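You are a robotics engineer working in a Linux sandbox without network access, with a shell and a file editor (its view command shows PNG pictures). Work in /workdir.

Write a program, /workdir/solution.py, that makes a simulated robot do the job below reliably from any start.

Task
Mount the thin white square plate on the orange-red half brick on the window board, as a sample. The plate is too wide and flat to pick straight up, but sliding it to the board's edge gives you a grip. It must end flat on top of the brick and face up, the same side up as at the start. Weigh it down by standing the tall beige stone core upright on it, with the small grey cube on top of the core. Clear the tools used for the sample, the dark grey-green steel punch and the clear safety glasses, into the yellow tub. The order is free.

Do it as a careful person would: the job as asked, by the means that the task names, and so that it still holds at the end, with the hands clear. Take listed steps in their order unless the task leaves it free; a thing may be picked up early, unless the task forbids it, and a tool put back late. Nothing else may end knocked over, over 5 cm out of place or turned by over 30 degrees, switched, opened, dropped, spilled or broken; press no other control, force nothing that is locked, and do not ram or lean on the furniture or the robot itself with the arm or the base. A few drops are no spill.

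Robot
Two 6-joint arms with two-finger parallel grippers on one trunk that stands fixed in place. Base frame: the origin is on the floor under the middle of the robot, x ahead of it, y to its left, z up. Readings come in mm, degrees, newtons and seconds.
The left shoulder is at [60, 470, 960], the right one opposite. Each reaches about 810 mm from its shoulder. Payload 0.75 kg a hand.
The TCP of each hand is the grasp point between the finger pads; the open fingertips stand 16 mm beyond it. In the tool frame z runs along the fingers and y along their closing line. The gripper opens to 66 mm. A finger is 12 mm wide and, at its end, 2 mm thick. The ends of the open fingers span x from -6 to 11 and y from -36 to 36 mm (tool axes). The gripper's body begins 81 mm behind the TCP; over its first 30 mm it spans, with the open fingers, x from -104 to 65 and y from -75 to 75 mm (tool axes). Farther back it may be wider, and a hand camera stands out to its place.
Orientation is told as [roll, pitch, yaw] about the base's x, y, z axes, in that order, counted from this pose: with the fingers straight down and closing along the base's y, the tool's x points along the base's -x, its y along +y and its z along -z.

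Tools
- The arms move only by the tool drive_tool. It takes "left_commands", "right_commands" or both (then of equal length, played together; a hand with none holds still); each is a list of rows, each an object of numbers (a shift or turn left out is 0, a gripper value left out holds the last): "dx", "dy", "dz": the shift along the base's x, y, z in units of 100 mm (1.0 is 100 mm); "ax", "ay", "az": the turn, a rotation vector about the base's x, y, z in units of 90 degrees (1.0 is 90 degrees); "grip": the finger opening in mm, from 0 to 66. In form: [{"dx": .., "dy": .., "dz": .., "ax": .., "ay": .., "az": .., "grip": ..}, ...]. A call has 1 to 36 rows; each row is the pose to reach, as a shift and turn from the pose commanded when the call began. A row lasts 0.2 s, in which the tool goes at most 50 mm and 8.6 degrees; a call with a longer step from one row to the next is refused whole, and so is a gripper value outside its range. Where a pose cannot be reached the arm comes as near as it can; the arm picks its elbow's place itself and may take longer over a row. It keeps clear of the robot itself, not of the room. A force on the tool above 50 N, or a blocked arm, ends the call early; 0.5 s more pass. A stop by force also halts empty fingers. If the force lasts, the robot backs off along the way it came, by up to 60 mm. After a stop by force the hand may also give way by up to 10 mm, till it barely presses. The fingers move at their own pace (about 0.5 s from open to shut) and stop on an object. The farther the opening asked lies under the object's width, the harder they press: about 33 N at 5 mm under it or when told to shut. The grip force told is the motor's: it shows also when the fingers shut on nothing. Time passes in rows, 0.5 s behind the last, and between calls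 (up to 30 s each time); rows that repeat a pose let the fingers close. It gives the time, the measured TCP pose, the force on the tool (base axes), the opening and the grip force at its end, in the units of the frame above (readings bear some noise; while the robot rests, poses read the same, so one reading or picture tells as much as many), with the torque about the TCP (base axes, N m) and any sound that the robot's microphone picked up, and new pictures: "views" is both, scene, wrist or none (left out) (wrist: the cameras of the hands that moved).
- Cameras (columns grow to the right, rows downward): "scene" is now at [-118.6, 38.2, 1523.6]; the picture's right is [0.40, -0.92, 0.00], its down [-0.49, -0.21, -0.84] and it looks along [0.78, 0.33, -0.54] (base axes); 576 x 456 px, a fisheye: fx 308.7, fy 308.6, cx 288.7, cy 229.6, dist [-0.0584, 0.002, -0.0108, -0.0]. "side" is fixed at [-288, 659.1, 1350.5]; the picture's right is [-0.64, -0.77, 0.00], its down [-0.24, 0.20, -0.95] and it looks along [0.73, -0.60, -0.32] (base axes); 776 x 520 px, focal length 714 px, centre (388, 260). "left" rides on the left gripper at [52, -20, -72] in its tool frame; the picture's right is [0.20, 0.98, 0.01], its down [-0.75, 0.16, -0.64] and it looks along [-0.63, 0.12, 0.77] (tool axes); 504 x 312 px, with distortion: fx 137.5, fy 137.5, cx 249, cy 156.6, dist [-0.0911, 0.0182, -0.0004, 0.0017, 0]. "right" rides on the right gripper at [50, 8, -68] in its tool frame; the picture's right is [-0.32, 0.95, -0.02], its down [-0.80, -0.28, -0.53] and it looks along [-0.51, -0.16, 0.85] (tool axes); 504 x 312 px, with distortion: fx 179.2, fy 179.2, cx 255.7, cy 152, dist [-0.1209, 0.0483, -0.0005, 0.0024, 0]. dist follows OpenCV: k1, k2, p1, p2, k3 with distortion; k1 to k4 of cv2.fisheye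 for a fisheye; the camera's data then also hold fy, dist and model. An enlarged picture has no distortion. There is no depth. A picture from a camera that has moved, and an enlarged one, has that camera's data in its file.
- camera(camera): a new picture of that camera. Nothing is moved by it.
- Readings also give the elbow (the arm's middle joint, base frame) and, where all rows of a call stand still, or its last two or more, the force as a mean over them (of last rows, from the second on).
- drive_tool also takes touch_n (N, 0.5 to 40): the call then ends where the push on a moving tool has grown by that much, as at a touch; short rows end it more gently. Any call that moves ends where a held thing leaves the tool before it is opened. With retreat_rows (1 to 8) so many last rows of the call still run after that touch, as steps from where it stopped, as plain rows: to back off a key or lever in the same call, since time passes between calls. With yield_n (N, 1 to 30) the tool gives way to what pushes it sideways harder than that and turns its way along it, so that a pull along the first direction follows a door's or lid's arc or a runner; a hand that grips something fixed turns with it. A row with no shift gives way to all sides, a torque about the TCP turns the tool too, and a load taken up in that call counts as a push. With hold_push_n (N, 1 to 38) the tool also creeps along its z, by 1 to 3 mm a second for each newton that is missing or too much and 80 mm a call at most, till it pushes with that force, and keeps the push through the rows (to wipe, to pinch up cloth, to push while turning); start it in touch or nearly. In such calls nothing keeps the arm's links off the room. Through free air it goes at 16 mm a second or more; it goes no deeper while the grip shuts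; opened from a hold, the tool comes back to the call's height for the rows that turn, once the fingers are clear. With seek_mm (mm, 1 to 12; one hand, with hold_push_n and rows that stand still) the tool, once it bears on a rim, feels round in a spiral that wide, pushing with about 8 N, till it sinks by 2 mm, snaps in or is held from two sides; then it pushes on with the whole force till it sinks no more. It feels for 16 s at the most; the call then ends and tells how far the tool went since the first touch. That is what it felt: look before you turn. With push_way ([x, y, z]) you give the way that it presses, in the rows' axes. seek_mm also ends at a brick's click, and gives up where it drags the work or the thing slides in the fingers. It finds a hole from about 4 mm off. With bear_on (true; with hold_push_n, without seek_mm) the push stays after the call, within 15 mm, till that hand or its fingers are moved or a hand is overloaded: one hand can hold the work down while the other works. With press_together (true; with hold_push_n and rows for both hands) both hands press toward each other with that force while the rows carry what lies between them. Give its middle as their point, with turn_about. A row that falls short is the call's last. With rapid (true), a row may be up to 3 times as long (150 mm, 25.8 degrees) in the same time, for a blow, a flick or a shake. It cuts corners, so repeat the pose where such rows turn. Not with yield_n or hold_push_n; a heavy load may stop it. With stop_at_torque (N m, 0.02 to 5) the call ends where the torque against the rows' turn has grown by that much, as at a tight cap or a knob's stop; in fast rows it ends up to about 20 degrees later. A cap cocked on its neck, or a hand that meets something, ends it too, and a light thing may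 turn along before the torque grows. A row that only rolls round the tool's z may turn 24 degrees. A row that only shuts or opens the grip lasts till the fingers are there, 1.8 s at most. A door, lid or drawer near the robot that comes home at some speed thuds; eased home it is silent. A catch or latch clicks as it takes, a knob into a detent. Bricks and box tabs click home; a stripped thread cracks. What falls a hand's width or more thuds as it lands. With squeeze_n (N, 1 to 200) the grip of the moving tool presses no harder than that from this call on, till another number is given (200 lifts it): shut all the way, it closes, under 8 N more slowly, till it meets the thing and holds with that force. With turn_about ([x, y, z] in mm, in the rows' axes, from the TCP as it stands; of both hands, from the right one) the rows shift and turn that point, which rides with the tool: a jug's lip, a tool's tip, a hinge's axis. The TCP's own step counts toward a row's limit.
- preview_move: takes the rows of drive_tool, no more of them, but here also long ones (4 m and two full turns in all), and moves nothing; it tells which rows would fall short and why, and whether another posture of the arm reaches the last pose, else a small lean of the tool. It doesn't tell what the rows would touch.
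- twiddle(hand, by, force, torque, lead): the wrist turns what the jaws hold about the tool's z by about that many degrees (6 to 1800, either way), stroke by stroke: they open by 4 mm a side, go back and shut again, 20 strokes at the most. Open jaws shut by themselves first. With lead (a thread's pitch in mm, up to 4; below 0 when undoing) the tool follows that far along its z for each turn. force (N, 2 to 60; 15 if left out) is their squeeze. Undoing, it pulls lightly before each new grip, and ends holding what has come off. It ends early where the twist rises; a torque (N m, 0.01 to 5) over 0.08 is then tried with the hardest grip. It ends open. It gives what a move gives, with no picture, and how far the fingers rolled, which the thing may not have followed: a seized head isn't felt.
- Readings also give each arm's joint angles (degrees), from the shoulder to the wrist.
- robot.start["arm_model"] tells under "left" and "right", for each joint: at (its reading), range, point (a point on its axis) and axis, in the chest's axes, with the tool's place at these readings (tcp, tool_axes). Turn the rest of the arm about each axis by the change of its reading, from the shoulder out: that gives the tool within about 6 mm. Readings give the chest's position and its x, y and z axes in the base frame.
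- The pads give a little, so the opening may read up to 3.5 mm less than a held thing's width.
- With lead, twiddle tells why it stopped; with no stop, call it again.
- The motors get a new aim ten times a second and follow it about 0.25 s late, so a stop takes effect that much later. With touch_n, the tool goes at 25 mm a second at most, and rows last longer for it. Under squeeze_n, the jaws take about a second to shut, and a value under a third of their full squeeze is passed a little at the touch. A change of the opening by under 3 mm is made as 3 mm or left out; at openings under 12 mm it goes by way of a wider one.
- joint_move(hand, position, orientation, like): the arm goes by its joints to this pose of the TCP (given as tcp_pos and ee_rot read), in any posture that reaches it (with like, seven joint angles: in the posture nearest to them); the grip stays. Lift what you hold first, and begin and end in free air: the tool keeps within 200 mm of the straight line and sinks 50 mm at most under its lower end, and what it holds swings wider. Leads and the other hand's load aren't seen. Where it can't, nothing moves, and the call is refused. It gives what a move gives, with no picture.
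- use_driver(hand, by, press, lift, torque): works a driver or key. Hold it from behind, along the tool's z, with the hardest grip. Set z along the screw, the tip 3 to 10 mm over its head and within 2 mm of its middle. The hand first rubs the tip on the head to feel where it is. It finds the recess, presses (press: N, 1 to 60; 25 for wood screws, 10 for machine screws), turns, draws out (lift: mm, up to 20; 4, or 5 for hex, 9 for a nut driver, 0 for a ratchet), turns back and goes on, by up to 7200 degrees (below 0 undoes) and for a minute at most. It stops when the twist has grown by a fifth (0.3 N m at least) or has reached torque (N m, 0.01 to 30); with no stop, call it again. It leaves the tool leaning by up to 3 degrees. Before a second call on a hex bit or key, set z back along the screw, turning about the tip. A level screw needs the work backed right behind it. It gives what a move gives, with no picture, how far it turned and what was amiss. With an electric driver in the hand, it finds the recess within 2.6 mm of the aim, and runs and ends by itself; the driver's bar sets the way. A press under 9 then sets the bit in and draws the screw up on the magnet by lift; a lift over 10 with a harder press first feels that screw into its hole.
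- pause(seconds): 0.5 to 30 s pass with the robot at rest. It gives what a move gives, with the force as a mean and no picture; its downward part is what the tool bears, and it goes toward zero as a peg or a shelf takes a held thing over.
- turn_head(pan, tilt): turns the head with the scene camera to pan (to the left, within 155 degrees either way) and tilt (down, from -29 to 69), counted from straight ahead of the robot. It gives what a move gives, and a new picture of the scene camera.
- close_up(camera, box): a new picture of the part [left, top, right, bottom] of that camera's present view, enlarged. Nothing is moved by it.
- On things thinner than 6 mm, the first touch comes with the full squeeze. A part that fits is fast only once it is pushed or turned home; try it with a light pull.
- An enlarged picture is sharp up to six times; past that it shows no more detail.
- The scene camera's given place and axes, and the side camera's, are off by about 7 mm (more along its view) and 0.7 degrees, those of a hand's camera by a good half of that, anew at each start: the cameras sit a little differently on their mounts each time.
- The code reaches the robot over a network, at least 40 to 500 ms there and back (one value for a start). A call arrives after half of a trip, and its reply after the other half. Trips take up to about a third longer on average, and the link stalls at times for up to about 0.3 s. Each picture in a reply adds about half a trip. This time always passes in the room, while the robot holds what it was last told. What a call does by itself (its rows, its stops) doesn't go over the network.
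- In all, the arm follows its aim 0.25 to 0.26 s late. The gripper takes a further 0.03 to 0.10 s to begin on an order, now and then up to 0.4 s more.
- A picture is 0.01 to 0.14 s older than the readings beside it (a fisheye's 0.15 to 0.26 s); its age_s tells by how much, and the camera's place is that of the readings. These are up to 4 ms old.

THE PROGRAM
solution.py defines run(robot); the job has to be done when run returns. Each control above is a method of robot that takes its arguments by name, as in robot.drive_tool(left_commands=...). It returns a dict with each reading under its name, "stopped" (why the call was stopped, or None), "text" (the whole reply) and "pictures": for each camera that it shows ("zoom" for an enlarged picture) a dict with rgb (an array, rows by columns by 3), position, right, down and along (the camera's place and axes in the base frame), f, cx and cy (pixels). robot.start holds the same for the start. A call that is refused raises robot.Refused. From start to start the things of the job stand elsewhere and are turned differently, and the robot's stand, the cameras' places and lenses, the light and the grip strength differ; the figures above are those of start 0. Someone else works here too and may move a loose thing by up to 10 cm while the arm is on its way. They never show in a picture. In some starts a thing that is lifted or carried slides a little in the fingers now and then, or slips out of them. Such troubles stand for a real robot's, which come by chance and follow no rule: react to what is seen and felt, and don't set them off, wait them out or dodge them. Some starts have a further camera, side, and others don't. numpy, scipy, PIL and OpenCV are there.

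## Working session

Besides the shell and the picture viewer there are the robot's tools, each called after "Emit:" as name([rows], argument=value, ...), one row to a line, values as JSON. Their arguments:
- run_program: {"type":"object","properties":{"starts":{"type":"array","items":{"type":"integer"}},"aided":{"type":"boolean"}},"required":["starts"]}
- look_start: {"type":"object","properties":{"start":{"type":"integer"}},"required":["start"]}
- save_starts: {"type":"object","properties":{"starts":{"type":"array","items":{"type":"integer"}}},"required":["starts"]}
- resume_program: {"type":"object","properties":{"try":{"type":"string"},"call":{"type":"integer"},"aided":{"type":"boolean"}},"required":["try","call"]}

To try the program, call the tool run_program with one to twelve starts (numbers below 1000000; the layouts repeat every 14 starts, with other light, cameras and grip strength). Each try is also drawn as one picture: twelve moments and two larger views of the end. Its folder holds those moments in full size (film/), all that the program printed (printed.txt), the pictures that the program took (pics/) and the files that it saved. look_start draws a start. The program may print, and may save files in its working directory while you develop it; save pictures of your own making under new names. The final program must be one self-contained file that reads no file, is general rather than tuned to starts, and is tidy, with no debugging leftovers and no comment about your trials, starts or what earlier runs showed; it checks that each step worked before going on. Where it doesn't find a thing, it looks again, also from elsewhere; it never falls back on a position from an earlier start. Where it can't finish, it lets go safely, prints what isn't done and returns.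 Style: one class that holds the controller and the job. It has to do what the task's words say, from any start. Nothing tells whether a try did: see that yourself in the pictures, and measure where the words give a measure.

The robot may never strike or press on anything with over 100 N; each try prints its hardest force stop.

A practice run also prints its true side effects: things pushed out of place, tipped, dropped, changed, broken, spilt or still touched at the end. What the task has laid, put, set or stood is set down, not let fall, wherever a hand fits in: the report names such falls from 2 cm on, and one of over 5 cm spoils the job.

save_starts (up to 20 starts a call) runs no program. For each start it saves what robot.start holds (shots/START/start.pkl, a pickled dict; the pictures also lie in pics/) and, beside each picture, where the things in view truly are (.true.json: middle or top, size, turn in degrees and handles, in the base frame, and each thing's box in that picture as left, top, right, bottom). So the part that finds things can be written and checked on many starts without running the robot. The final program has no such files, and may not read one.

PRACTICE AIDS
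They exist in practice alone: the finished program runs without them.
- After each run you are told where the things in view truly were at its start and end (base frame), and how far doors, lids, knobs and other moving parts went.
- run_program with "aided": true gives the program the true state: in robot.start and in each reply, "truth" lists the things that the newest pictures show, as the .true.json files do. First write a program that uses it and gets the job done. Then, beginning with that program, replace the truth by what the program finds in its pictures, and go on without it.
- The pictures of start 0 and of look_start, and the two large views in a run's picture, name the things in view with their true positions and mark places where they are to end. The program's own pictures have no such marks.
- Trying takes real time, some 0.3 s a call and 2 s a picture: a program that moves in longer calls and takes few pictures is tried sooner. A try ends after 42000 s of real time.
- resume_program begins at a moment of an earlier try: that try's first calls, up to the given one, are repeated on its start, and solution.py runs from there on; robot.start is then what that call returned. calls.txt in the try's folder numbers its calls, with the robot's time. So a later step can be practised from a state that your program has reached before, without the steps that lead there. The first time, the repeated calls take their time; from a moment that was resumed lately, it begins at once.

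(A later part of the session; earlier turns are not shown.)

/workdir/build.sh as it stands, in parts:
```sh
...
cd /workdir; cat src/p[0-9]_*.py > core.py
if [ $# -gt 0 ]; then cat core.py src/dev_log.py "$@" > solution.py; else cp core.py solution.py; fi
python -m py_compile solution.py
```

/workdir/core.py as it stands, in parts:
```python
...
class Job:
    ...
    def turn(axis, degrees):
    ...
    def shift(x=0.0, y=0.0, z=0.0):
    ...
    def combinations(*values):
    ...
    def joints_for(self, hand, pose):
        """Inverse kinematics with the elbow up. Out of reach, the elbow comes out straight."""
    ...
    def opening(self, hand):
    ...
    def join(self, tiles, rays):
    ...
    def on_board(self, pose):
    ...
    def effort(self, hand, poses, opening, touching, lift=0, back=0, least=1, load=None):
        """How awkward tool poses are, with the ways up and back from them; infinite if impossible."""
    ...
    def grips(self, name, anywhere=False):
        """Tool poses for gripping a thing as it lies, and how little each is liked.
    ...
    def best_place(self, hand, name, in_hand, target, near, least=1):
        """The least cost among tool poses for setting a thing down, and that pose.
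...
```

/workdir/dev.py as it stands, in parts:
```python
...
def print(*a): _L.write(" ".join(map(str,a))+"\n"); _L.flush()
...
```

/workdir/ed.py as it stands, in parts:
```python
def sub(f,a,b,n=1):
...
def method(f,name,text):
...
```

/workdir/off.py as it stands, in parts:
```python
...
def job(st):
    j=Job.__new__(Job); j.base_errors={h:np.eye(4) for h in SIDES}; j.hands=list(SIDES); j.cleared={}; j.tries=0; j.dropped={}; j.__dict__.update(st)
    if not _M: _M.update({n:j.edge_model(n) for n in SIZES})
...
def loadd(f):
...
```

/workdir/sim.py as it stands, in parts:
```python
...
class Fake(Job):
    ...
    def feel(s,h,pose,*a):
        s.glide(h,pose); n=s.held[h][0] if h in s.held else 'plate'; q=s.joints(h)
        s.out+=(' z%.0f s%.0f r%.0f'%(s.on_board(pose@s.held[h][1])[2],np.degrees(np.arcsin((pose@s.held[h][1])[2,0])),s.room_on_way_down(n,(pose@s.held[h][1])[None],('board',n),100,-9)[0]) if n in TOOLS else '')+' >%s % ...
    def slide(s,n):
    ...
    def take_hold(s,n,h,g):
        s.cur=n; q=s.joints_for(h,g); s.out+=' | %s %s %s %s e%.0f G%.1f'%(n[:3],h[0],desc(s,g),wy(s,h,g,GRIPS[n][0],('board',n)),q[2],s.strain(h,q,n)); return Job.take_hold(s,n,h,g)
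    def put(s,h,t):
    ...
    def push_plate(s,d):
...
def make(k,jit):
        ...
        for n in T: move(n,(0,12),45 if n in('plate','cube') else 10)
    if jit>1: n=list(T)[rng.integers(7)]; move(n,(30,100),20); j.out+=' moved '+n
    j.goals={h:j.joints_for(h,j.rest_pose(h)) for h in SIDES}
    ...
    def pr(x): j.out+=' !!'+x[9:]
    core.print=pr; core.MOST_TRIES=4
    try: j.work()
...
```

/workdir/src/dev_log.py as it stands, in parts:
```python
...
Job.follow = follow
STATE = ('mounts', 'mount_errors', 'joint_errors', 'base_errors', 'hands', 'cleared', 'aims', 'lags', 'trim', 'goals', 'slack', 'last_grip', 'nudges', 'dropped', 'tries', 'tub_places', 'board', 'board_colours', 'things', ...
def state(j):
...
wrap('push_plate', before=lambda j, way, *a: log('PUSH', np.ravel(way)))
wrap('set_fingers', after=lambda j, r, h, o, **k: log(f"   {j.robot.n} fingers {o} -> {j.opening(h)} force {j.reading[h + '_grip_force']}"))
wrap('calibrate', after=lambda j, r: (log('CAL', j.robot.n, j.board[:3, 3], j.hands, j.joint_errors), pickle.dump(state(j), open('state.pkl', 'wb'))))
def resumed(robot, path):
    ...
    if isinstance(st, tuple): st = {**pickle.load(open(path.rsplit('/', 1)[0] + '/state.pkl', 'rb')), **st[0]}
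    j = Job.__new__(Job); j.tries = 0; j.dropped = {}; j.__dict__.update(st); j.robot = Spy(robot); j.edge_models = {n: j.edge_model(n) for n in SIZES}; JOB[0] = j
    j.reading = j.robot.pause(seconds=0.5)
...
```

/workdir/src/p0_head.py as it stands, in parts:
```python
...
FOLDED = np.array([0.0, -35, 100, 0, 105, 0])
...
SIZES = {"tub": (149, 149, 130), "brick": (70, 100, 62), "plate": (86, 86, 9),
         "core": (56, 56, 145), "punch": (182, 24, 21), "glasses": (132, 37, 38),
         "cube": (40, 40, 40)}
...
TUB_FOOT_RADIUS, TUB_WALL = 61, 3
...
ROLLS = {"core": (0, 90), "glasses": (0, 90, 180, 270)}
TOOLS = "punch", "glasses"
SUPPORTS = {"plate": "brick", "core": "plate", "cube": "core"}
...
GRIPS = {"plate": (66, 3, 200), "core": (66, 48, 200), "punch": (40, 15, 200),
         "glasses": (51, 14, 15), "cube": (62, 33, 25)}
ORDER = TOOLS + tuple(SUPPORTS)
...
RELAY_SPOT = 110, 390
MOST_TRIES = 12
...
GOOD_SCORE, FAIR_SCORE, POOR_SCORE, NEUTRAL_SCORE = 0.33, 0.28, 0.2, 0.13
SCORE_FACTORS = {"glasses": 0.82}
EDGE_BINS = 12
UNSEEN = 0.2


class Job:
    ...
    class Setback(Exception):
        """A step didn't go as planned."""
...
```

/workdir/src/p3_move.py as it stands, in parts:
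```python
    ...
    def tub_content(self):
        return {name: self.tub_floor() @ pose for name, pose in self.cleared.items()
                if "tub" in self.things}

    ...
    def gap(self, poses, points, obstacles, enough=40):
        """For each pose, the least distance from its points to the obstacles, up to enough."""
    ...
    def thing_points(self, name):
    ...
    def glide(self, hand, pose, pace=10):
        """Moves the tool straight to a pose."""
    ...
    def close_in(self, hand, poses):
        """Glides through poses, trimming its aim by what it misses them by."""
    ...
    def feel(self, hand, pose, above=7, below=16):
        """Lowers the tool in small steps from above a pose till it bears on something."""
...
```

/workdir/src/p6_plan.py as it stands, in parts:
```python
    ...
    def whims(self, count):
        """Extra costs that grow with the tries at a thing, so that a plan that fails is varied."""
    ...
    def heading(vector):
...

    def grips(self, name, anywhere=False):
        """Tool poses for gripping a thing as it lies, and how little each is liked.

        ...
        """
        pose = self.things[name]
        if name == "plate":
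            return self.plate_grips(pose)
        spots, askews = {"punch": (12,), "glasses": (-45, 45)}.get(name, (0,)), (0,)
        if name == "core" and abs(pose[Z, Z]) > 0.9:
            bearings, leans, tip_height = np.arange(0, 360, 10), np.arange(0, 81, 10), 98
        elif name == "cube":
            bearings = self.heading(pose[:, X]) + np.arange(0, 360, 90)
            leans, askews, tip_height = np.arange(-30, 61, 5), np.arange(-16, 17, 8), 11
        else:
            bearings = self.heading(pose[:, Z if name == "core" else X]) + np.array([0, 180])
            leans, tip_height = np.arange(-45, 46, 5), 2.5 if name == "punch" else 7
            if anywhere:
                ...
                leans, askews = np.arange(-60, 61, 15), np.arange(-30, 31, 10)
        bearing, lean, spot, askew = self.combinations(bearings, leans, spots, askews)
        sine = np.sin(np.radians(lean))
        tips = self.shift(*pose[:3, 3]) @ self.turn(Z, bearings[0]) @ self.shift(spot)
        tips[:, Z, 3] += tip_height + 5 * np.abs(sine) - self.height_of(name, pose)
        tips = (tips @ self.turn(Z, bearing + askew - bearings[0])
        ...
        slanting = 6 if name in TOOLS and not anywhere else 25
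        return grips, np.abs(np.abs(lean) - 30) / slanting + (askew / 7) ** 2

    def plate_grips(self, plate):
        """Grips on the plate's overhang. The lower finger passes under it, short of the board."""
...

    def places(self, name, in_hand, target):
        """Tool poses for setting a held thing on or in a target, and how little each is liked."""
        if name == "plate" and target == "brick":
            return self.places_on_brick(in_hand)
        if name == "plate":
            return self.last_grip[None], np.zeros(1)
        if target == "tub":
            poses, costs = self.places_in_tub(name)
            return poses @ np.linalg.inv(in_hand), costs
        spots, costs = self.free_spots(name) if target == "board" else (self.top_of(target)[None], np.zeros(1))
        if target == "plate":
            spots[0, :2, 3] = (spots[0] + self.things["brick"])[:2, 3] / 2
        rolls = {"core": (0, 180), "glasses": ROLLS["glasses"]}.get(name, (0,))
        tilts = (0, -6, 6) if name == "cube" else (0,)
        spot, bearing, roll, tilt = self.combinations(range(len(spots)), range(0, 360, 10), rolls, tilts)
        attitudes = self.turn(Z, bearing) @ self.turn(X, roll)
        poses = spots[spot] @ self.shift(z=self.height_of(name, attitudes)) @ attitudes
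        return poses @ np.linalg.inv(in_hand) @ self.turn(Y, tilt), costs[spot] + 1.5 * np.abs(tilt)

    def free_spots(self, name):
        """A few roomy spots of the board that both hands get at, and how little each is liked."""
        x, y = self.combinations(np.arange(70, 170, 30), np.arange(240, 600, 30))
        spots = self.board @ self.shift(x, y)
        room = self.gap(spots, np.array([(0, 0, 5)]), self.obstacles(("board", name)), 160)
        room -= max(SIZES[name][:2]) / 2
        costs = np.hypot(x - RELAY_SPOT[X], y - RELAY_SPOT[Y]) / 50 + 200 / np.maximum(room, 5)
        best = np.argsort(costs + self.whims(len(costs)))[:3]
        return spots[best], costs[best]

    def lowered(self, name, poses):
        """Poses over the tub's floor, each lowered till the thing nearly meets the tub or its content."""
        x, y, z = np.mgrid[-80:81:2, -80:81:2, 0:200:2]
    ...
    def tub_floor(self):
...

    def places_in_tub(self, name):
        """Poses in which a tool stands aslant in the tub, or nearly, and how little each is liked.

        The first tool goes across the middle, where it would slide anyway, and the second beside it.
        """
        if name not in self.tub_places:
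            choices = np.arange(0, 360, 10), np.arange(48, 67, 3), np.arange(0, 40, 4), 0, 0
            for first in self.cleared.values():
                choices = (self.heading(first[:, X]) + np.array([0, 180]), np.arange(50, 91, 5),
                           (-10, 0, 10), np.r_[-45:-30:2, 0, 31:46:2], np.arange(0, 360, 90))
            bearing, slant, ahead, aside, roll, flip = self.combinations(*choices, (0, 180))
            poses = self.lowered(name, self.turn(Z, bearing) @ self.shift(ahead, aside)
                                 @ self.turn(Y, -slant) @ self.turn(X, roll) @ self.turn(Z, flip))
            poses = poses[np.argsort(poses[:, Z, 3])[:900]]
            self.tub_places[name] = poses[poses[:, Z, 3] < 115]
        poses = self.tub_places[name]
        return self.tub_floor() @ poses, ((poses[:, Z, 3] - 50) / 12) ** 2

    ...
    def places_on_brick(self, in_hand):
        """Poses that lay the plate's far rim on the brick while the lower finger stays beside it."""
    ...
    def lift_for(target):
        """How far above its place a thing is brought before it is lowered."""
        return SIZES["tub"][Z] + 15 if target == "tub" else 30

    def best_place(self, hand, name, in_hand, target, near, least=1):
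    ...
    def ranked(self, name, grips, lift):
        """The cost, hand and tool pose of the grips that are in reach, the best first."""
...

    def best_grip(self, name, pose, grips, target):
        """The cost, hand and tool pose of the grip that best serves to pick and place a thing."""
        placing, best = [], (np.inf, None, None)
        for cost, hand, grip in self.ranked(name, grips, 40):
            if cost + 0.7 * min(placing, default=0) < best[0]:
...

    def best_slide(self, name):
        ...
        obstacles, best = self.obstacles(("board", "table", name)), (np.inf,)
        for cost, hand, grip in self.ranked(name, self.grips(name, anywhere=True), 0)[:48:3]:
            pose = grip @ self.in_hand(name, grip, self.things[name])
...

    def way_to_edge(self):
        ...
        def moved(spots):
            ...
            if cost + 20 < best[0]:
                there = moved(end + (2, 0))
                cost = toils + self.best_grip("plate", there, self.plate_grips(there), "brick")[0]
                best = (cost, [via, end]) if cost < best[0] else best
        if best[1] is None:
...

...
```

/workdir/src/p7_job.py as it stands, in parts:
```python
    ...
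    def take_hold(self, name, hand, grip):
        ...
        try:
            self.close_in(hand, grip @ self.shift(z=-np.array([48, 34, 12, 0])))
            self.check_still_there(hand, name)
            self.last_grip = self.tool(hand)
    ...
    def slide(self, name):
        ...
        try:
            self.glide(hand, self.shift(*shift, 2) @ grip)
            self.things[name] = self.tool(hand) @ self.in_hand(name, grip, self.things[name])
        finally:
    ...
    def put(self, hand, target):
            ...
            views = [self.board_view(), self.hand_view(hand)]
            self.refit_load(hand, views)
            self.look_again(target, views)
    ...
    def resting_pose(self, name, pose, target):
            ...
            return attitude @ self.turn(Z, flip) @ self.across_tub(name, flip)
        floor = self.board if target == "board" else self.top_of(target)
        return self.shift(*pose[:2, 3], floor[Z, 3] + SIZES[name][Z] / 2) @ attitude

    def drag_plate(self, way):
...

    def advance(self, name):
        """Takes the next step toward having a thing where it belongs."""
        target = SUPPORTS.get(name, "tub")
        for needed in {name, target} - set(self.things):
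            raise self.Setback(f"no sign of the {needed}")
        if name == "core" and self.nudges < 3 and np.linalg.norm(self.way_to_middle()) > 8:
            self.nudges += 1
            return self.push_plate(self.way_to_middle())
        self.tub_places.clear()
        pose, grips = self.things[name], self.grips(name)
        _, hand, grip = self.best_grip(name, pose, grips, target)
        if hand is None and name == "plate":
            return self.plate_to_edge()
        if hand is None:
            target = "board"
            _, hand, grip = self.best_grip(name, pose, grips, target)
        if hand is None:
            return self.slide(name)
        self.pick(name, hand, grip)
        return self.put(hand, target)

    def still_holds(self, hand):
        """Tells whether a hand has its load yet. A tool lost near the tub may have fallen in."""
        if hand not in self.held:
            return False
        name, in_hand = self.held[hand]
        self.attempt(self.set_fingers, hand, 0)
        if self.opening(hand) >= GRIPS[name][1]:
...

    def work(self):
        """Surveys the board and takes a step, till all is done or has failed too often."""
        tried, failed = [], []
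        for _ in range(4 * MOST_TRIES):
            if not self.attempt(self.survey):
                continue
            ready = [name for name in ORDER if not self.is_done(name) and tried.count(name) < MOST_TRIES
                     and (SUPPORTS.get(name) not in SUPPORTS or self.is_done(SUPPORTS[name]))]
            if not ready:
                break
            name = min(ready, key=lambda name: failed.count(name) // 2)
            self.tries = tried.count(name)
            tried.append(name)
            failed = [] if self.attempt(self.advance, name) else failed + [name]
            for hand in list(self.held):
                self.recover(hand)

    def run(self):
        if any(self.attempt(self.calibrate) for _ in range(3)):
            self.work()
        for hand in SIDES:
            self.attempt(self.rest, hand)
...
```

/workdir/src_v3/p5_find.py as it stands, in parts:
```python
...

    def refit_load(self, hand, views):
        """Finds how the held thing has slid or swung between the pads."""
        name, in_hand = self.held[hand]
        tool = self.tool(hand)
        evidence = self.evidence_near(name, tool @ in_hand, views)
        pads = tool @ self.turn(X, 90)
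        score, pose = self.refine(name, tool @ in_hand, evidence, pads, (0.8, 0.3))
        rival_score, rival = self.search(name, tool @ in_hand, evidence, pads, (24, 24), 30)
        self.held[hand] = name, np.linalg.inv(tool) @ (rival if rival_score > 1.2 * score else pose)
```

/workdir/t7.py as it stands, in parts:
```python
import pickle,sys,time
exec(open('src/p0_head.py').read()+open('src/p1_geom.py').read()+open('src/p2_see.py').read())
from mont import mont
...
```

```bash
cd /workdir
sed -n '/^PICK core right/,/^ADVANCE cube/p' runs/024_start39/log.txt | grep -v 'stops so far\|    ->\|^ look' | cut -c1-135 | tail -n +8
```

```text
   273 t743 r* to [208.1 205.1 118.5] err [-0.9  0.5  1.1] rot 0.2 q [ 44  21  95 -74  30  91] F [-11  -9   2] w 65.8
   274 t744 r* to [218.1 207.8 112.5] err [-0.2 -0.6 -0.6] rot 0.2 q [ 43  23  93 -75  29  91] F [-12  -8   2] w 65.8
 last core s:0.35 r:0.61
   277 fingers 0 -> 54.6 force 21.8
   278 t750 r* to [218.1 207.8 152.5] err [ 1.6  0.4 -5.4] rot 0.7 q [ 46  24  85 -65  41  84] F [-12 -14  -8] w 54.2
PUT core plate
   279 t753 r to [137.5 219.9 252.8] err [ 0.3  3.3 -4.8] rot 0.5 q [ 58  24  65 -59  78  82] F [-10 -19 -14] w 54.2
   280 t755 r to [ 56.9 232.  213.1] err [ 2.1 -1.   0.4] rot 0.5 q [ 68  25  71 -60  90  96] F [3 5 2] w 53.2
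 refit cor[ 58 231 174]e[ 5 -8 31] moved [ 0.   0.  -1.1] [ 0.  -1.7 -0. ] s:0.33 r:0.37 tilt 2
 FEEL b-25 l58 [ 58.9 231.2 182.5]
   285 t764 r* to [ 58.9 231.2 200.5] err [ 4.2 -1.3 11.5] rot 2.4 q [ 67  25  71 -60  89  96] F [ 4 14 14] w 53.2
   286 t765 r* to [ 58.9 231.2 200.5] err [ 3.6 -2.  11.2] rot 2.9 q [ 68  24  72 -61  89  97] F [ 5 13 19] w 53.2
   287 t766 r* to [ 58.9 231.2 200.5] err [ 2.7 -2.3 11.5] rot 3.2 q [ 68  24  73 -61  89  97] F [ 7 12 20] w 53.2
!! SETBACK in feel something is in the right hand's way
   288 fingers 0 -> 53.2 force 19.9
PUT core plate
  ~ truth 289 plate moved [-3.  1.  0.] tilt 0
   289 t768 r to [ 58.9 231.2 212.5] err [-1.6 -1.   8.5] rot 0.7 q [ 68  24  70 -58  90  95] F [  1   4 -13] w 53.2
 refit cor[ 54 232 179]e[ 5 -9 28] moved [2.7 0.  0.6] [ 0.  -0.4 -0. ] s:0.33 r:0.38 tilt 1
 FEEL b-25 l58 [ 60.  230.8 185.1]
   294 t776 r* to [ 60.  230.8 203.1] err [-1.2 -1.2  8.8] rot 0.8 q [ 67  24  71 -58  89  96] F [-2  4  9] w 53.2
   295 t777 r* to [ 60.  230.8 203.1] err [ 0.4 -0.8  8.8] rot 1.5 q [ 67  24  71 -59  89  96] F [-4  2 12] w 53.2
   296 t778 r* to [ 60.  230.8 203.1] err [ 1.1 -1.   8.6] rot 2.1 q [ 67  24  72 -59  89  96] F [-2  4 16] w 53.2
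!! SETBACK in feel something is in the right hand's way
   297 fingers 0 -> 53.2 force 19.2
PUT core plate
   298 t780 r to [ 60.  230.8 215.1] err [ 0.6 -0.8 10.2] rot 0.9 q [ 67  24  68 -57  90  94] F [ -4  -7 -14] w 53.2
 refit cor[ 56 233 158]e[ 5 -7  1] moved [22.8  0.  12. ] [0.  1.7 0. ] s:0.38 r:0.41 tilt 2
   303 t788 r to [ 60.  230.8 240.9] err [-1.6  0.2  0.2] rot 1.1 q [ 68  24  66 -58  92  91] F [ -2  -5 -15] w 53.2
 refit cor[ 54 233 174]e[ 5 -7  1] moved [0.  0.  0.3] [-0.  -0.6 -0. ] s:0.38 r:0.41 tilt 1
 FEEL b-25 l59 [ 60.5 230.7 211. ]
   308 t796 r* to [ 60.5 230.7 229. ] err [-1.4  0.4  1.7] rot 0.5 q [ 68  24  68 -59  91  93] F [ 4 12 -2] w 53.2
   309 t798 r* to [ 60.5 230.7 218. ] err [ 0.1  0.9 -3.1] rot 0.4 q [ 67  25  70 -58  90  95] F [ 0  1 -1] w 53.2
   310 t799 r* to [ 60.5 230.7 215.4] err [ 0.2  0.1 -2.5] rot 0.6 q [ 67  25  70 -58  90  95] F [ 0  4 -1] w 53.2
   311 t800 r* to [ 60.5 230.7 212.9] err [ 0.3  0.3 -0.8] rot 0.5 q [ 67  25  70 -58  90  95] F [1 4 1] w 53.2
   312 t801 r* to [ 60.5 230.7 210.3] err [ 1.8 -0.1  1.4] rot 1.1 q [ 67  25  71 -59  89  96] F [0 6 4] w 53.2
   313 t802 r* to [ 60.5 230.7 207.7] err [ 1.8 -0.1  4.1] rot 1.1 q [ 67  24  71 -59  89  96] F [0 3 3] w 53.2
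  felt at [ 1.8 -0.1  0.8]
 last plate s:0.46 r:0.35
   316 fingers 66 -> 66.1 force 0.0
   317 t808 r* to [ 12.4 248.6 238.8] err [ 0.5 -0.6  0.8] rot 0.5 q [ 73  25  64 -58  98  95] F [ -4 -19  -6] w 66.1
   318 t810 r to [-37.4 244.4 238.8] err [ 0.3  1.3 -1.1] rot 0.5 q [ 79  23  68 -58 101  99] F [ 4 21  4] w 66.1
   319 t814 r to [-78.9 -63.8 327. ] err [1.  1.5 2. ] rot 0.6 q [ 52 -22  91 -29 121  92] F [6 8 7] w 66.1
   320 t816 r to [-145.9 -160.8  287.7] err [ 1.2  0.7 -0.3] rot 0.2 q [ -3 -44 108   0 117  67] F [5 3 9] w 66.1
SURVEY 324 cpu340 tub[145 684  65]e[ 9 -8  0]0.61 bri[ 57 232  31]e[ 4 -6  0]0.41 pla[ 56 234  66]e[ 5 -6  1]0.48 cor[ 55 233 144]e[ 2 
ADVANCE cube cpu340
```

```bash
cd /workdir && cat > /tmp/e.py <<'E'
from ed import *
M,P,J,H,F='p3_move.py','p6_plan.py','p7_job.py','p0_head.py','p5_find.py'
method(F,'refit_load','''    def refit_load(self, hand, views):
        """Finds how the held thing has slid or swung between the pads."""
        name, in_hand = self.held[hand]
        tool = self.tool(hand)
        pose, size = tool @ in_hand, SIZES[name]
        evidence = self.evidence_near(name, pose, views)
        lengthwise = self.heading(self.turn(X, -90) @ in_hand[:, np.argmax(size)])
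        pads = tool @ self.turn(X, 90) @ self.turn(Z, lengthwise)
        score, near = self.refine(name, pose, evidence, pads, (0.8, 0.3))
        rival_score, rival = self.search(name, pose, evidence, pads, (44 if max(size) > 100 else 24, 24), 30)
        self.held[hand] = name, np.linalg.inv(tool) @ (rival if rival_score > 1.2 * score else near)
''')
sub(P,'''        return SIZES["tub"][Z] + 15 if target == "tub" else 30
''','''        return {"tub": SIZES["tub"][Z] + 15, "plate": 42}.get(target, 30)
''')
sub(J,'''            self.close_in(hand, grip @ self.shift(z=-np.array([48, 34, 12, 0])))
''','''            self.close_in(hand, grip @ self.shift(z=[-48, -34]))
            if name == "punch":
                self.feel(hand, self.shift(z=-2) @ grip)
            else:
                self.close_in(hand, grip @ self.shift(z=[-12, 0]))
''')
sub(J,'''            self.glide(hand, self.shift(*shift, 2) @ grip)
''','''            self.glide(hand, self.shift(z=1) @ grip)
            self.glide(hand, self.shift(*shift, 1) @ grip)
''')
sub(J,'''        self.tub_places.clear()
''','''        if name == "glasses" and "punch" in self.things and self.tries < 3:
            # The punch only finds room in an empty tub.
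            target = "board"
        self.tub_places.clear()
''')
sub(J,'failed.count(name) // 2','failed.count(name) // 3')
E
PYTHONPATH=/workdir python /tmp/e.py && ./build.sh full.py && cat > t32.py <<'E'
# replay refit_load on all held dumps
from off import *
for f in sorted(sum([glob.glob(p+'/d*_held.pkl') for p in sys.argv[1:]],[])):
    j,T,views=loadd(f); h=views[1]['camera']; n,ih=j.held[h]; t0=time.time()
    sv=sorted(g for g in glob.glob(f.rsplit('/',1)[0]+'/d*_survey.pkl'))[0]; j0,T0,_=loadd(sv); tgt=SUPPORTS.get(n,'tub'); off=(j0.things[tgt]-T0[tgt])[:3,3]
    R={}; s_=j.search; r_=j.refine
    def search(*a): R['r']=s_(*a); return R['r']
    def refine(*a):
        x=r_(*a); R.setdefault('n',x); return x
    j.search=search; j.refine=refine
    j.refit_load(h,views)
    e=lambda p:np.linalg.norm((p-T[n])[:3,3]-off)
    ratio=R['r'][0]/R['n'][0]
    if e(R['n'][1])>7 or (ratio>1.04 and e(R['r'][1])>7): print(f[5:21],n,'near e%.0f %.2f rival e%.0f %.2f ratio %.2f'%(e(R['n'][1]),R['n'][0],e(R['r'][1]),R['r'][0],ratio),'%.1fs'%(time.time()-t0),flush=True)
E
export OMP_NUM_THREADS=1 OPENBLAS_NUM_THREADS=1; python t32.py 'runs/024*' > v/a.txt & python t32.py 'runs/022*' 'runs/019*' > v/b.txt; wait; cat v/a.txt v/b.txt; ls runs/0{19,22,24}*/d*_held.pkl | wc -l
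```

```text
024_start29/d329 cube near e3 0.23 rival e8 0.26 ratio 1.13 4.7s
024_start30/d138 glasses near e5 0.20 rival e9 0.22 ratio 1.10 4.9s
024_start31/d330 cube near e6 0.26 rival e21 0.29 ratio 1.12 5.8s
024_start37/d341 cube near e7 0.26 rival e7 0.25 ratio 0.99 4.5s
024_start39/d119 glasses near e7 0.24 rival e4 0.24 ratio 1.00 5.0s
024_start39/d284 core near e30 0.18 rival e5 0.19 ratio 1.08 4.9s
024_start39/d293 core near e29 0.19 rival e2 0.22 ratio 1.14 5.0s
024_start39/d302 core near e26 0.19 rival e1 0.23 ratio 1.20 5.2s
024_start39/d368 cube near e4 0.20 rival e25 0.23 ratio 1.16 4.9s
024_start40/d078 punch near e3 0.16 rival e13 0.18 ratio 1.09 5.5s
019_start14/d286 core near e37 0.17 rival e1 0.21 ratio 1.27 4.3s
019_start15/d433 cube near e4 0.20 rival e11 0.25 ratio 1.30 4.7s
019_start19/d299 cube near e8 0.24 rival e11 0.25 ratio 1.04 5.9s
019_start20/d105 glasses near e2 0.19 rival e9 0.20 ratio 1.08 5.8s
019_start20/d502 cube near e1 0.24 rival e30 0.25 ratio 1.05 5.4s
022_start14/d165 glasses near e3 0.23 rival e10 0.25 ratio 1.11 4.5s
022_start17/d075 punch near e8 0.21 rival e7 0.21 ratio 1.02 6.0s
022_start18/d163 glasses near e24 0.12 rival e1 0.30 ratio 2.53 5.5s
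022_start20/d121 glasses near e3 0.21 rival e15 0.22 ratio 1.08 5.7s
022_start21/d298 core near e25 0.20 rival e2 0.26 ratio 1.31 5.3s
022_start23/d078 punch near e2 0.18 rival e9 0.20 ratio 1.08 4.3s
022_start23/d167 glasses near e1 0.20 rival e15 0.22 ratio 1.10 4.5s
022_start23/d172 glasses near e7 0.19 rival e17 0.19 ratio 1.03 4.3s
022_start23/d458 cube near e3 0.25 rival e38 0.28 ratio 1.12 4.4s
022_start24/d121 glasses near e7 0.16 rival e13 0.17 ratio 1.06 5.4s
022_start24/d126 glasses near e8 0.16 rival e15 0.16 ratio 1.00 5.6s
022_start27/d121 glasses near e1 0.19 rival e14 0.22 ratio 1.17 4.4s
022_start27/d453 cube near e1 0.30 rival e16 0.31 ratio 1.04 4.5s
152
```

```bash
cd /workdir && cat > t33.py <<'E'
from off import *
for f in sorted(glob.glob('runs/0[12]*/d*_held.pkl')):
    try: j,T,views=loadd(f)
    except Exception: continue
    h=list(j.held)[0]; n,ih=j.held[h]
    if n!='core': continue
    tool=j.tool(h); print(f[5:21].replace('start',''),'%.0f'%((T[n]-tool)[2,3]+72.5),'w%.1f'%j.opening(h),'F%.0f'%j.reading[h+'_grip_force'],end=' | ')
E
python t33.py; echo; for x in "022_start21 29[0-9]" "019_start14 2[4-8][0-9]"; do set -- $x; grep -E "^ +(# )?$2 " runs/$1/log.txt | cut -c1-130 | awk 'NR<14'; done
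```

```text
017_16/d271 28 w54.8 F33 | 019_14/d286 -1 w54.6 F34 | 019_14/d291 -0 w54.6 F33 | 019_15/d255 30 w55.2 F33 | 019_15/d299 36 w53.9 F33 | 019_15/d396 37 w52.1 F33 | 019_17/d255 29 w55.0 F25 | 019_18/d295 27 w54.8 F30 | 019_19/d261 30 w55.0 F33 | 019_20/d407 31 w54.5 F33 | 019_20/d464 36 w53.5 F33 | 022_14/d309 33 w54.6 F33 | 022_17/d308 30 w55.2 F25 | 022_18/d317 29 w54.4 F30 | 022_20/d289 32 w54.5 F34 | 022_21/d298 11 w53.6 F34 | 022_21/d303 12 w53.6 F33 | 022_23/d322 33 w54.6 F25 | 022_23/d327 33 w54.6 F25 | 022_23/d334 34 w54.6 F26 | 022_23/d339 33 w54.6 F24 | 022_23/d344 33 w54.6 F25 | 022_23/d355 26 w54.6 F26 | 022_23/d395 37 w53.4 F25 | 022_23/d400 36 w53.4 F25 | 022_23/d405 37 w53.4 F25 | 022_24/d273 38 w54.0 F33 | 022_27/d370 31 w54.4 F28 | 022_27/d406 35 w54.4 F28 | 024_29/d288 31 w54.6 F33 | 024_30/d289 32 w55.0 F23 | 024_31/d291 32 w54.6 F26 | 024_33/d274 30 w54.9 F34 | 024_36/d229 31 w54.8 F32 | 024_37/d298 30 w54.7 F32 | 024_37/d304 30 w54.5 F32 | 024_39/d284 3 w53.2 F19 | 024_39/d293 3 w53.2 F19 | 024_39/d302 4 w53.2 F19 | 024_39/d307 4 w53.2 F19 | 024_40/d271 32 w54.1 F33 | 024_41/d327 33 w53.9 F33 | 
   291 fingers 0 -> 54.9 force 32.4
   292 t732 l* to [184.3 250.8 154. ] err [ 0.8  0.  -7.3] rot 0.7 q [ 55  29  70 -35  43  50] F [-14  23 -14] w 53.6
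   293 t735 l to [134.3 249.3 224. ] err [ 1.7  0.2 -7.9] rot 0.9 q [ 63  30  56 -42  68  62] F [-12  27 -17] w 53.6
   294 t737 l to [ 45.9 209.6 214.3] err [ 2.4  0.9 -7.3] rot 0.8 q [ 74  29  58 -46  74  71] F [ 10 -32   1] w 53.6
   299 t746 l to [ 50.6 209.  235.8] err [ 2.5  2.2 -3.6] rot 0.7 q [ 73  30  52 -44  77  66] F [ -9  30 -21] w 53.6
   241 fingers 0 -> 54.6 force 33.0
   242 t596 r* to [222.6 206.7 154. ] err [  1.8   1.5 -13.8] rot 1.1 q [ 48  38  58 -38  49  54] F [  7   8 -20] w 54.6
  # 243 drive_tool STOPPED stopped in row 3 (right hand): the force on the tool passed its limit at 50 N (the readings are from af
  # 243 stops so far: 1, the hardest at 50 N | stopped in row 3 (right hand): the force on the tool passed its limit at 50 N (the 
  # 244 stops so far: 1, the hardest at 50 N
   244 fingers 0 -> 54.6 force 32.8
  # 245 drive_tool STOPPED stopped in row 8 (right hand): the arm was blocked; the commanded pose is now the measured one
  # 245 stops so far: 2, the hardest at 50 N | stopped in row 8 (right hand): the arm was blocked; the commanded pose is now the m
  # 246 stops so far: 2, the hardest at 50 N
   246 fingers 0 -> 54.6 force 32.7
  # 247 drive_tool STOPPED stopped in row 8 (right hand): the arm was blocked; the commanded pose is now the measured one
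  # 247 stops so far: 3, the hardest at 50 N | stopped in row 8 (right hand): the arm was blocked; the commanded pose is now the m
  # 248 stops so far: 3, the hardest at 50 N
```

```bash
cd /workdir && cat > /tmp/e.py <<'E'
from ed import *
M,P,J,H,F='p3_move.py','p6_plan.py','p7_job.py','p0_head.py','p5_find.py'
sub(F,'''        rival_score, rival = self.search(name, pose, evidence, pads, (44 if max(size) > 100 else 24, 24), 30)
        self.held[hand] = name, np.linalg.inv(tool) @ (rival if rival_score > 1.2 * score else near)
''','''        reach = np.minimum(0.33 * max(size), (48, 24))
        rival_score, rival = self.search(name, pose, evidence, pads, reach, 30)
        slid = rival_score > SLID_FACTORS.get(name, 1.2) * score
        self.held[hand] = name, np.linalg.inv(tool) @ (rival if slid else near)
''')
sub(H,'''SCORE_FACTORS = {"glasses": 0.82}
''','''SCORE_FACTORS = {"glasses": 0.82}
# How much better a held thing has to fit elsewhere to count as slid, if not by a fifth.
SLID_FACTORS = {"core": 1.05, "cube": 1.35}
''')
sub(P,'''            bearings, leans, tip_height = np.arange(0, 360, 10), np.arange(0, 81, 10), 98
''','''            bearings, leans, heights = np.arange(0, 360, 10), np.arange(0, 81, 10), (84, 98)
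''')
sub(P,'leans, askews, tip_height = np.arange(-30, 61, 5), np.arange(-16, 17, 8), 11','leans, askews, heights = np.arange(-30, 61, 5), np.arange(-16, 17, 8), (11,)')
sub(P,'leans, tip_height = np.arange(-45, 46, 5), 2.5 if name == "punch" else 7','leans, heights = np.arange(-45, 46, 5), (2.5 if name == "punch" else 7,)')
sub(P,'bearing, lean, spot, askew = self.combinations(bearings, leans, spots, askews)','bearing, lean, spot, askew, height = self.combinations(bearings, leans, spots, askews, heights)')
sub(P,'+= tip_height + 5','+= height + 5')
sub(P,'/ slanting + (askew / 7) ** 2','/ slanting + (askew / 7) ** 2 + (height - heights[0]) / 7')
E
PYTHONPATH=/workdir python /tmp/e.py && ./build.sh full.py && sed -i 's/np.arcsin((pose@s.held\[h\]\[1\])\[2,0\])/np.arcsin(np.clip((pose@s.held[h][1])[2,0],-1,1))/' sim.py && sed -i "s/s.out+=' | %s %s %s %s e%.0f G%.1f'%(n\[:3\],/s.out+=' | %s %s %s %s e%.0f G%.1f'%(n[:3]+('%.0f'%s.on_board(g)[2] if n=='core' else ''),/" sim.py && ./par.sh 0 11 0 | sed 's/|.*| cor/| cor/' | cut -c1-260
```

```text
0 L3 OK 57s  | cor100 r b10/l50  e100 G9.4 >b5/l49  e106 G7.0 | cub l b13/l50  e88 G8.0 >b-70/l50  e55 G8.5
1 L14 OK 54s  | cor98 r b20/l60  e80 G11.9 >b-27/l60  e58 G11.1 | cub l b73/l45  e80 G7.9 >b-50/l45  e58 G8.2
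2 L15 OK 46s  | cor100 r b10/l50  e83 G11.1 >b-37/l48  e67 G10.0 | cub l b-24/l50  e80 G8.9 >b-60/l57  e47 G9.5
3 L16 OK 33s  | cor100 r b10/l50  e102 G9.5 >b6/l50  e103 G8.0 | cub l b11/l50  e63 G9.5 >b-60/l51  e49 G9.2
4 L18 OK 71s  | cor100 r b10/l50  e83 G11.0 >b-35/l49  e65 G10.2 | cub l b16/l50 rail-tub7 e88 G8.1 >b-60/l49  e42 G9.5
5 L19 OK 70s  | cor100 r b-10/l50  e98 G9.1 >b-2/l50  e103 G7.5 | cub l b-5/l50  e99 G7.5 >b-70/l50  e48 G9.1
6 L21 OK 45s  | cor98 l b-30/l60  e87 G11.4 >b-4/l60  e70 G11.0 | cub l b1/l45  e107 G7.0 >b-50/l46  e73 G7.3
7 L25 OK 43s  | cor100 r b20/l50  e89 G10.8 >b-23/l49  e74 G9.9 | cub l b-8/l50 cam-board8 e79 G8.9 >b-60/l49  e51 G8.9
8 L20 OK 59s  | cor100 r b10/l50  e75 G11.5 >b-36/l50  e62 G10.3 | cub l b-20/l50 f-window5 e108 G7.1 >b-60/l50  e62 G8.2
9 L22 OK 42s  | cor98 l b-80/l60  e99 G10.2 >b-126/l59  e80 G9.9 | cub l b-2/l45 f-window8 e106 G7.1 >b-30/l43  e82 G6.4
10 L26 OK 48s  | cor100 r b0/l50  e97 G9.8 >b-9/l51  e100 G8.1 | cub l b60/l55 cam-board4 e57 G9.2 >b-60/l61  e31 G10.7
```

```bash
cd /workdir && cat > long.sh <<'E'
#!/bin/bash
export OMP_NUM_THREADS=1 OPENBLAS_NUM_THREADS=1; m=$(( ($1+$2)/2 ))
python sim.py $1 $m $3 > v/l1.txt 2>&1 & python sim.py $m $2 $3 > v/l2.txt 2>&1; wait
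E
chmod +x long.sh; sed -i 's/n=list(T)\[rng.integers(7)\]; move(n,(30,100),20)/n=list(T)[k%7]; move(n,(50,100),20)/; s/core.MOST_TRIES=4/core.MOST_TRIES=5/' sim.py; ./long.sh 200 270 2; cat v/l1.txt v/l2.txt | awk '{print $3}' | sort | uniq -c
```

```text
Still running in the background as job /tmp/bash_jobs.1000/36cfcf70cfcc (pid 7316).
```

```bash
cd /workdir && cat v/l1.txt v/l2.txt | awk '{print $3}' | sort | uniq -c; cat v/l1.txt v/l2.txt | grep -v ' OK ' | sed -E 's/ +e[0-9]+ G[0-9.]+//g; s/ b-?[0-9]+\/l[0-9]+//g' | cut -c1-420; echo; grep -ho '!![^|!]*' v/l1.txt v/l2.txt | cut -c1-50 | sort | uniq -c | sort -rn | head; grep -c 'HEAVY' v/l1.txt v/l2.txt;  grep -ho 'tilt[0-9]*\|elb[0-9]*' v/l1.txt v/l2.txt | tr '\n' ' '
```

```text
      3 FAIL
     67 OK
204 L21 FAIL 34s  moved brick | SLIDE | pun l f-glasses7 >b-102/l15 f-punch0 to [127. 500.] | SLIDE | pun l >b-102/l15 f-punch2 to [125. 501.] | SLIDE | pun l >b-102/l15 f-punch2 to [125. 500.] | SLIDE | pun l >b-112/l15 f-punch0 to [126. 479.] | pun l >b-112/l30 f-punch2 RELAY z10 s0 r13 >b-122/l31 | gla l RELAY z19 s0 r35 >b-12/l26 | gla l RELAY z19 s-0 r35 >b-12/l31 | gla l RELAY z19 s-0 r35 >b-12/l31 | gla l z70 
214 L19 FAIL 40s  moved punch | pun r f-glasses3 >b86/l45 f-punch2 RELAY z10 s0 r1 >b-2/l45 k-glasses-1 | pun l f-plate1 >b-2/l35 f-punch2 RELAY z10 s0 r14 >b-112/l36 f-plate5 | pun l f-plate7 >b-112/l30 f-punch2 RELAY z10 s0 r14 >b-112/l31 f-plate6 | pun l f-plate7 >b-112/l30 f-punch2 RELAY z10 s-0 r14 >b-122/l29 f-glasses1 | SLIDE | pun r k-brick8 >b58/l15 f-punch2 to [ 84. 401.] | gla l RELAY z19 s0 r16 >b-102/l20
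234 L16 FAIL 34s  moved core | pun l f-glasses4 >b-100/l20 f-punch2 RELAY z10 s-0 r8 >b-102/l19 | pun l >b-102/l30 f-punch2 RELAY z10 s0 r19 >b-112/l31 | pun l >b-112/l30 f-punch2 RELAY z10 s0 r19 >b-112/l28 | pun l >b-112/l25 f-punch2 RELAY z10 s-0 r8 >b18/l24 rail-brick4 | pun r rail-brick6 >b18/l25 f-punch2 RELAY !!the punch can't be set down as it is held !!the punch can't be set down as it is held !!the punch ca

      2 !!the punch can't be set down as it is held RELAY 
      2 !!the punch can't be set down as it is held 
      2 !!the cube can't be set down as it is held 
      1 !!the punch can't be se
      1 !!the cube can't be set down as it is held RELAY >
v/l1.txt:0
v/l2.txt:0
elb41 elb41 elb38 elb38 
```

```bash
cd /workdir && cat > t34.py <<'E'
from sim import *
for k in (204,214,234):
    tag,j=make(k,2); print(k,tag,'board',j.board[:3,3].round(),'%.0f'%j.heading(j.board[:,0]),{n:j.on_board(p)[:2].round().tolist() for n,p in j.things.items()},'tub',j.things['tub'][:3,3].round(), 'punch yaw %.0f'%j.heading(j.things['punch'][:,0]))
    G,L=j.grips('punch'); h='left'
    e=j.effort(h,G,40,('board','punch'),40,60,load='punch')
    row=[]
    for g,c in zip(G,e):
        pc=j.best_place(h,'punch',j.in_hand('punch',g,j.things['punch']),'tub',j.joints_for(h,g))[0]
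        row.append(('g' if c<np.inf else '.')+('P' if pc<np.inf else '.'))
    print('  ',' '.join(row[:19])); print('  ',' '.join(row[19:]))
E
python t34.py
```

```text
204 21 board [ 361. -366.  868.] -2 {'tub': [164.0, 683.0], 'brick': [71.0, 273.0], 'plate': [182.0, 343.0], 'core': [179.0, 240.0], 'punch': [110.0, 495.0], 'glasses': [42.0, 464.0], 'cube': [219.0, 484.0]} tub [548. 311. 933.] punch yaw -92
   .. .. .. .. .. .. .. .. g. .. .. .. .. .. .P .P .P .P .P
   .P .P .. .. .. .. .. .. g. .. g. .. .. .. .. .. .. .. ..
214 19 board [ 367. -365.  858.] -2 {'tub': [154.0, 674.0], 'brick': [84.0, 234.0], 'plate': [163.0, 336.0], 'core': [167.0, 231.0], 'punch': [98.0, 450.0], 'glasses': [42.0, 492.0], 'cube': [188.0, 448.0]} tub [543. 304. 923.] punch yaw -94
   .. .. .. .. .. .. .. .. .. .. .. .. .. .. .P .P .P .P .P
   .P .P .. .. .. .. .. .. .. .. .. .. .. .. .. .. .. .. ..
234 16 board [ 359. -362.  862.] -2 {'tub': [154.0, 655.0], 'brick': [52.0, 227.0], 'plate': [168.0, 320.0], 'core': [213.0, 202.0], 'punch': [91.0, 489.0], 'glasses': [36.0, 547.0], 'cube': [214.0, 433.0]} tub [534. 288. 927.] punch yaw -100
   .. .. .. .. .. .. .. g. g. g. g. g. g. g. .P .P .P .P .P
   .P .P .. .. .. .. .. .. .. .. g. g. g. .. .. .. .. .. ..
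```

```bash
cd /workdir && cat > /tmp/e.py <<'E'
from ed import *
M,P,J,H,F='p3_move.py','p6_plan.py','p7_job.py','p0_head.py','p5_find.py'
sub(P,'def grips(self, name, anywhere=False):','def grips(self, name, pose, anywhere=False):')
sub(P,'''        pose = self.things[name]
        if name == "plate":
            return self.plate_grips(pose)
''','''        if name == "plate":
            return self.plate_grips(pose)
''')
method(P,'places','''    def places(self, name, in_hand, target):
        """Tool poses for setting a held thing on or in a target, and how little each is liked."""
        if name == "plate" and target == "brick":
            return self.places_on_brick(in_hand)
        if name == "plate":
            return self.last_grip[None], np.zeros(1)
        if target not in self.known_places:
            choices = {"tub": self.places_in_tub, "board": self.places_on_board}
            self.known_places[target] = choices.get(target, self.places_on_spot)(name)
        poses, costs = self.known_places[target]
        tilts = np.array((0, -6, 6) if name == "cube" else (0,))[:, None]
        poses = self.floor_of(target) @ poses @ np.linalg.inv(in_hand) @ self.turn(Y, tilts)
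        return np.vstack(poses), np.hstack(costs + 1.5 * np.abs(tilts))

    def floor_of(self, target):
        """The level frame from which the places on or in a target count."""
        if target == "board":
            return self.board
        floor = self.top_of(target)
        if target == "tub":
            floor[Z, 3] = self.board[Z, 3] + TUB_WALL
        if target == "plate":
            floor[:2, 3] = (floor + self.things["brick"])[:2, 3] / 2
        return floor

    def places_on_spot(self, name):
        rolls = {"core": (0, 180), "glasses": ROLLS["glasses"]}.get(name, (0,))
        bearing, roll = self.combinations(range(0, 360, 10), rolls)
        attitudes = self.turn(Z, bearing) @ self.turn(X, roll)
        return self.shift(z=self.height_of(name, attitudes)) @ attitudes, np.zeros(len(roll))
''')
method(P,'free_spots','''    def places_on_board(self, name):
        """Roomy places from which a thing can be taken anew, and how little each is liked."""
        x, y = self.combinations(np.arange(70, 170, 30), np.arange(240, 600, 30))
        spots, attitudes = self.shift(x, y), self.places_on_spot(name)[0]
        obstacles = self.obstacles(("board", name))
        room = self.gap(self.board @ spots, np.array([(0, 0, 5)]), obstacles, 160)
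        costs = 200 / np.maximum(room - SIZES[name][Y] / 2, 5) + self.whims(len(x))
        costs += np.hypot(x - RELAY_SPOT[X], y - RELAY_SPOT[Y]) / 50
        best = np.argsort(costs)[:24 if name == "punch" else 3]
        poses = np.vstack(spots[best, None] @ attitudes)
        costs = np.repeat(costs[best], len(attitudes))
        free = self.gap(self.board @ poses, self.thing_points(name), obstacles) > 4
        poses, costs = poses[free], costs[free]
        if name == "punch" and free.any():
            costs += self.prospects(name, self.board @ poses)
        return poses, costs

    def prospects(self, name, poses):
        """For each pose of a tool, the least effort of a grip that gets it into the tub."""
        efforts = np.full(len(poses), 60.0)
        holds = np.linalg.inv(self.grips(name, poses[0])[0]) @ poses[0]
        for hand, in_hand in itertools.product(self.hands, holds):
            if np.isfinite(self.best_place(hand, name, in_hand, "tub", FOLDED, least=2)[0]):
                effort = self.effort(hand, poses @ np.linalg.inv(in_hand), GRIPS[name][0],
                                     ("board", name), 40, 60)
                efforts = np.minimum(efforts, effort)
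        return efforts
''')
method(P,'tub_floor','')
method(P,'places_in_tub','''    def places_in_tub(self, name):
        """Places where a tool stands aslant in the tub, or nearly, and how little each is liked.

        The first tool goes across the middle, where it would slide anyway, and the next beside it.
        """
        choices = np.arange(0, 360, 10), np.arange(48, 67, 3), np.arange(0, 40, 4), 0, 0
        for first in self.cleared.values():
            choices = (self.heading(first[:, X]) + np.array([0, 180]), np.arange(50, 91, 5),
                       (-10, 0, 10), np.r_[-45:-30:2, 0, 31:46:2], np.arange(0, 360, 90))
        bearing, slant, ahead, aside, roll, flip = self.combinations(*choices, (0, 180))
        poses = self.lowered(name, self.turn(Z, bearing) @ self.shift(ahead, aside)
                             @ self.turn(Y, -slant) @ self.turn(X, roll) @ self.turn(Z, flip))
        poses = poses[np.argsort(poses[:, Z, 3])[:900]]
        poses = poses[poses[:, Z, 3] < 115]
        return poses, ((poses[:, Z, 3] - 50) / 12) ** 2
''')
for f in (M,P,J): sub(f,'self.tub_floor()','self.floor_of("tub")',0)
sub(P,'self.grips(name, anywhere=True)','self.grips(name, self.things[name], anywhere=True)')
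sub(P,'''    def best_grip(self, name, pose, grips, target):''','''    def best_grip(self, name, pose, target):''')
sub(P,'self.ranked(name, grips, 40)','self.ranked(name, self.grips(name, pose), 40)')
sub(P,'''                there = moved(end + (2, 0))
                cost = toils + self.best_grip("plate", there, self.plate_grips(there), "brick")[0]
''','''                cost = toils + self.best_grip("plate", moved(end + (2, 0)), "brick")[0]
''')
sub(H,'self.tub_places','self.known_places')
sub(J,'''        floor = self.board if target == "board" else self.top_of(target)
        return self.shift(*pose[:2, 3], floor[Z, 3] + SIZES[name][Z] / 2) @ attitude
''','''        return self.shift(*pose[:2, 3], self.floor_of(target)[Z, 3] + SIZES[name][Z] / 2) @ attitude
''')
method(J,'advance','''    def advance(self, name):
        """Takes the next step toward having a thing where it belongs."""
        target = SUPPORTS.get(name, "tub")
        for needed in {name, target} - set(self.things):
            raise self.Setback(f"no sign of the {needed}")
        if name == "core" and self.nudges < 3 and np.linalg.norm(self.way_to_middle()) > 8:
            self.nudges += 1
            self.push_plate(self.way_to_middle())
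        elif name == "punch" and self.tries % 5 == 4 and "glasses" in self.things:
            self.bring("glasses", "board")
        else:
            self.bring(name, target)

    def bring(self, name, target):
        """Takes a thing to a target or, if no grip serves for that, to a better place."""
        self.known_places.clear()
        _, hand, grip = self.best_grip(name, self.things[name], target)
        if hand:
            self.pick(name, hand, grip)
            self.put(hand, target)
        elif name == "plate":
            self.plate_to_edge()
        elif target == "board":
            self.slide(name)
        else:
            self.bring(name, "board")
''')
method(J,'work','''    def work(self):
        """Surveys the board and takes a step, till all is done or has been tried too often."""
        tries = dict.fromkeys(ORDER, 0)
        for _ in range(len(ORDER) * MOST_TRIES):
            if not self.attempt(self.survey):
                continue
            left = [name for name in ORDER if not self.is_done(name)]
            ready = [name for name in left
                     if tries[name] < MOST_TRIES and SUPPORTS.get(name) not in left]
            if not ready:
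                break
            if set(TOOLS) <= set(ready):
                # The punch needs the whole tub to go in.
                ready.remove("glasses")
            name = min(ready, key=lambda name: tries[name] // 6)
            self.tries = tries[name]
            tries[name] += 1
            self.attempt(self.advance, name)
            for hand in list(self.held):
                self.recover(hand)
''')
sub('dev_log.py',"'tub_places'","'known_places'")
sub('dev_log.py',"j.tries = 0;","j.tries = 0; j.known_places = {};")
E
PYTHONPATH=/workdir python /tmp/e.py && ./build.sh full.py && sed -i 's/tub_places/known_places/; s/core.MOST_TRIES=5/core.MOST_TRIES=8/' sim.py && sed -i 's/j.tries=0;/j.tries=0; j.known_places={};/' off.py && export OMP_NUM_THREADS=1 OPENBLAS_NUM_THREADS=1; (python sim.py 204 205 2; python sim.py 214 215 2) > v/a.txt 2>&1 & python sim.py 234 235 2 > v/b.txt 2>&1; wait; cat v/a.txt v/b.txt | sed -E 's/ +e[0-9]+ G[0-9.]+//g' | cut -c1-600
```

```text
204 L21 FAIL 64s  moved brick | pun l b-92/l5 f-glasses1 >b-92/l5 f-punch2 RELAY !!the left arm can't go straight there !!the punch can't be set down as it is held !!the punch can't be set down as it is held RELAY !!the left arm has no clear way RELAY !!the left arm has no clear way !!the left arm can't go straight there | pun l b-102/l25 >b-102/l25 f-punch2 RELAY z10 s0 r16 >b-102/l26 | pun l b-102/l30 >b-102/l30 f-punch2 RELAY z10 s-0 r16 >b-102/l31 | pun l b-102/l35 >b-102/l35 f-punch2 RELAY z10 s-0 r26 >b-112/l34 | gla l b74/l15 RELAY z19 s0 r35 >b78/l14 | pun l b-112/l30  e
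214 L19 OK 50s  moved punch | pun r b86/l45 f-glasses3 >b86/l45 f-punch2 RELAY z10 s0 r11 >b88/l45 f-glasses5 | pun l b-92/l25 f-glasses1 >b-92/l25 f-punch2 z80 s-51 r6 >b20/l25 rail-tub-1 | gla l b-95/l15 z94 s-85 r2 >b20/l69 f-tub5 | drag >b-30/l48 [-142   54] | pla r b38/l79 >b6/l90 | cor100 r b10/l50 >b-24/l51 | cub l b-50/l35 RELAY >b-82/l32 | cub r b16/l45 >b-10/l44
234 L16 OK 56s  moved core | pun l b-100/l20 f-glasses4 >b-100/l20 f-punch2 RELAY z10 s-0 r23 >b18/l19 | pun l b18/l35 >b18/l35 f-punch2 z80 s-51 r7 >b-60/l15 rail-tub7 | gla l b80/l30 z95 s90 r4 >b30/l58 | drag >b-30/l48 [-147   70] | pla r b-2/l73 >b-24/l90 | push [11 -5] r b180/l0  | cor100 r b0/l50 >b-41/l50 | cub l b-14/l55 cam-board3 >b-60/l61
```

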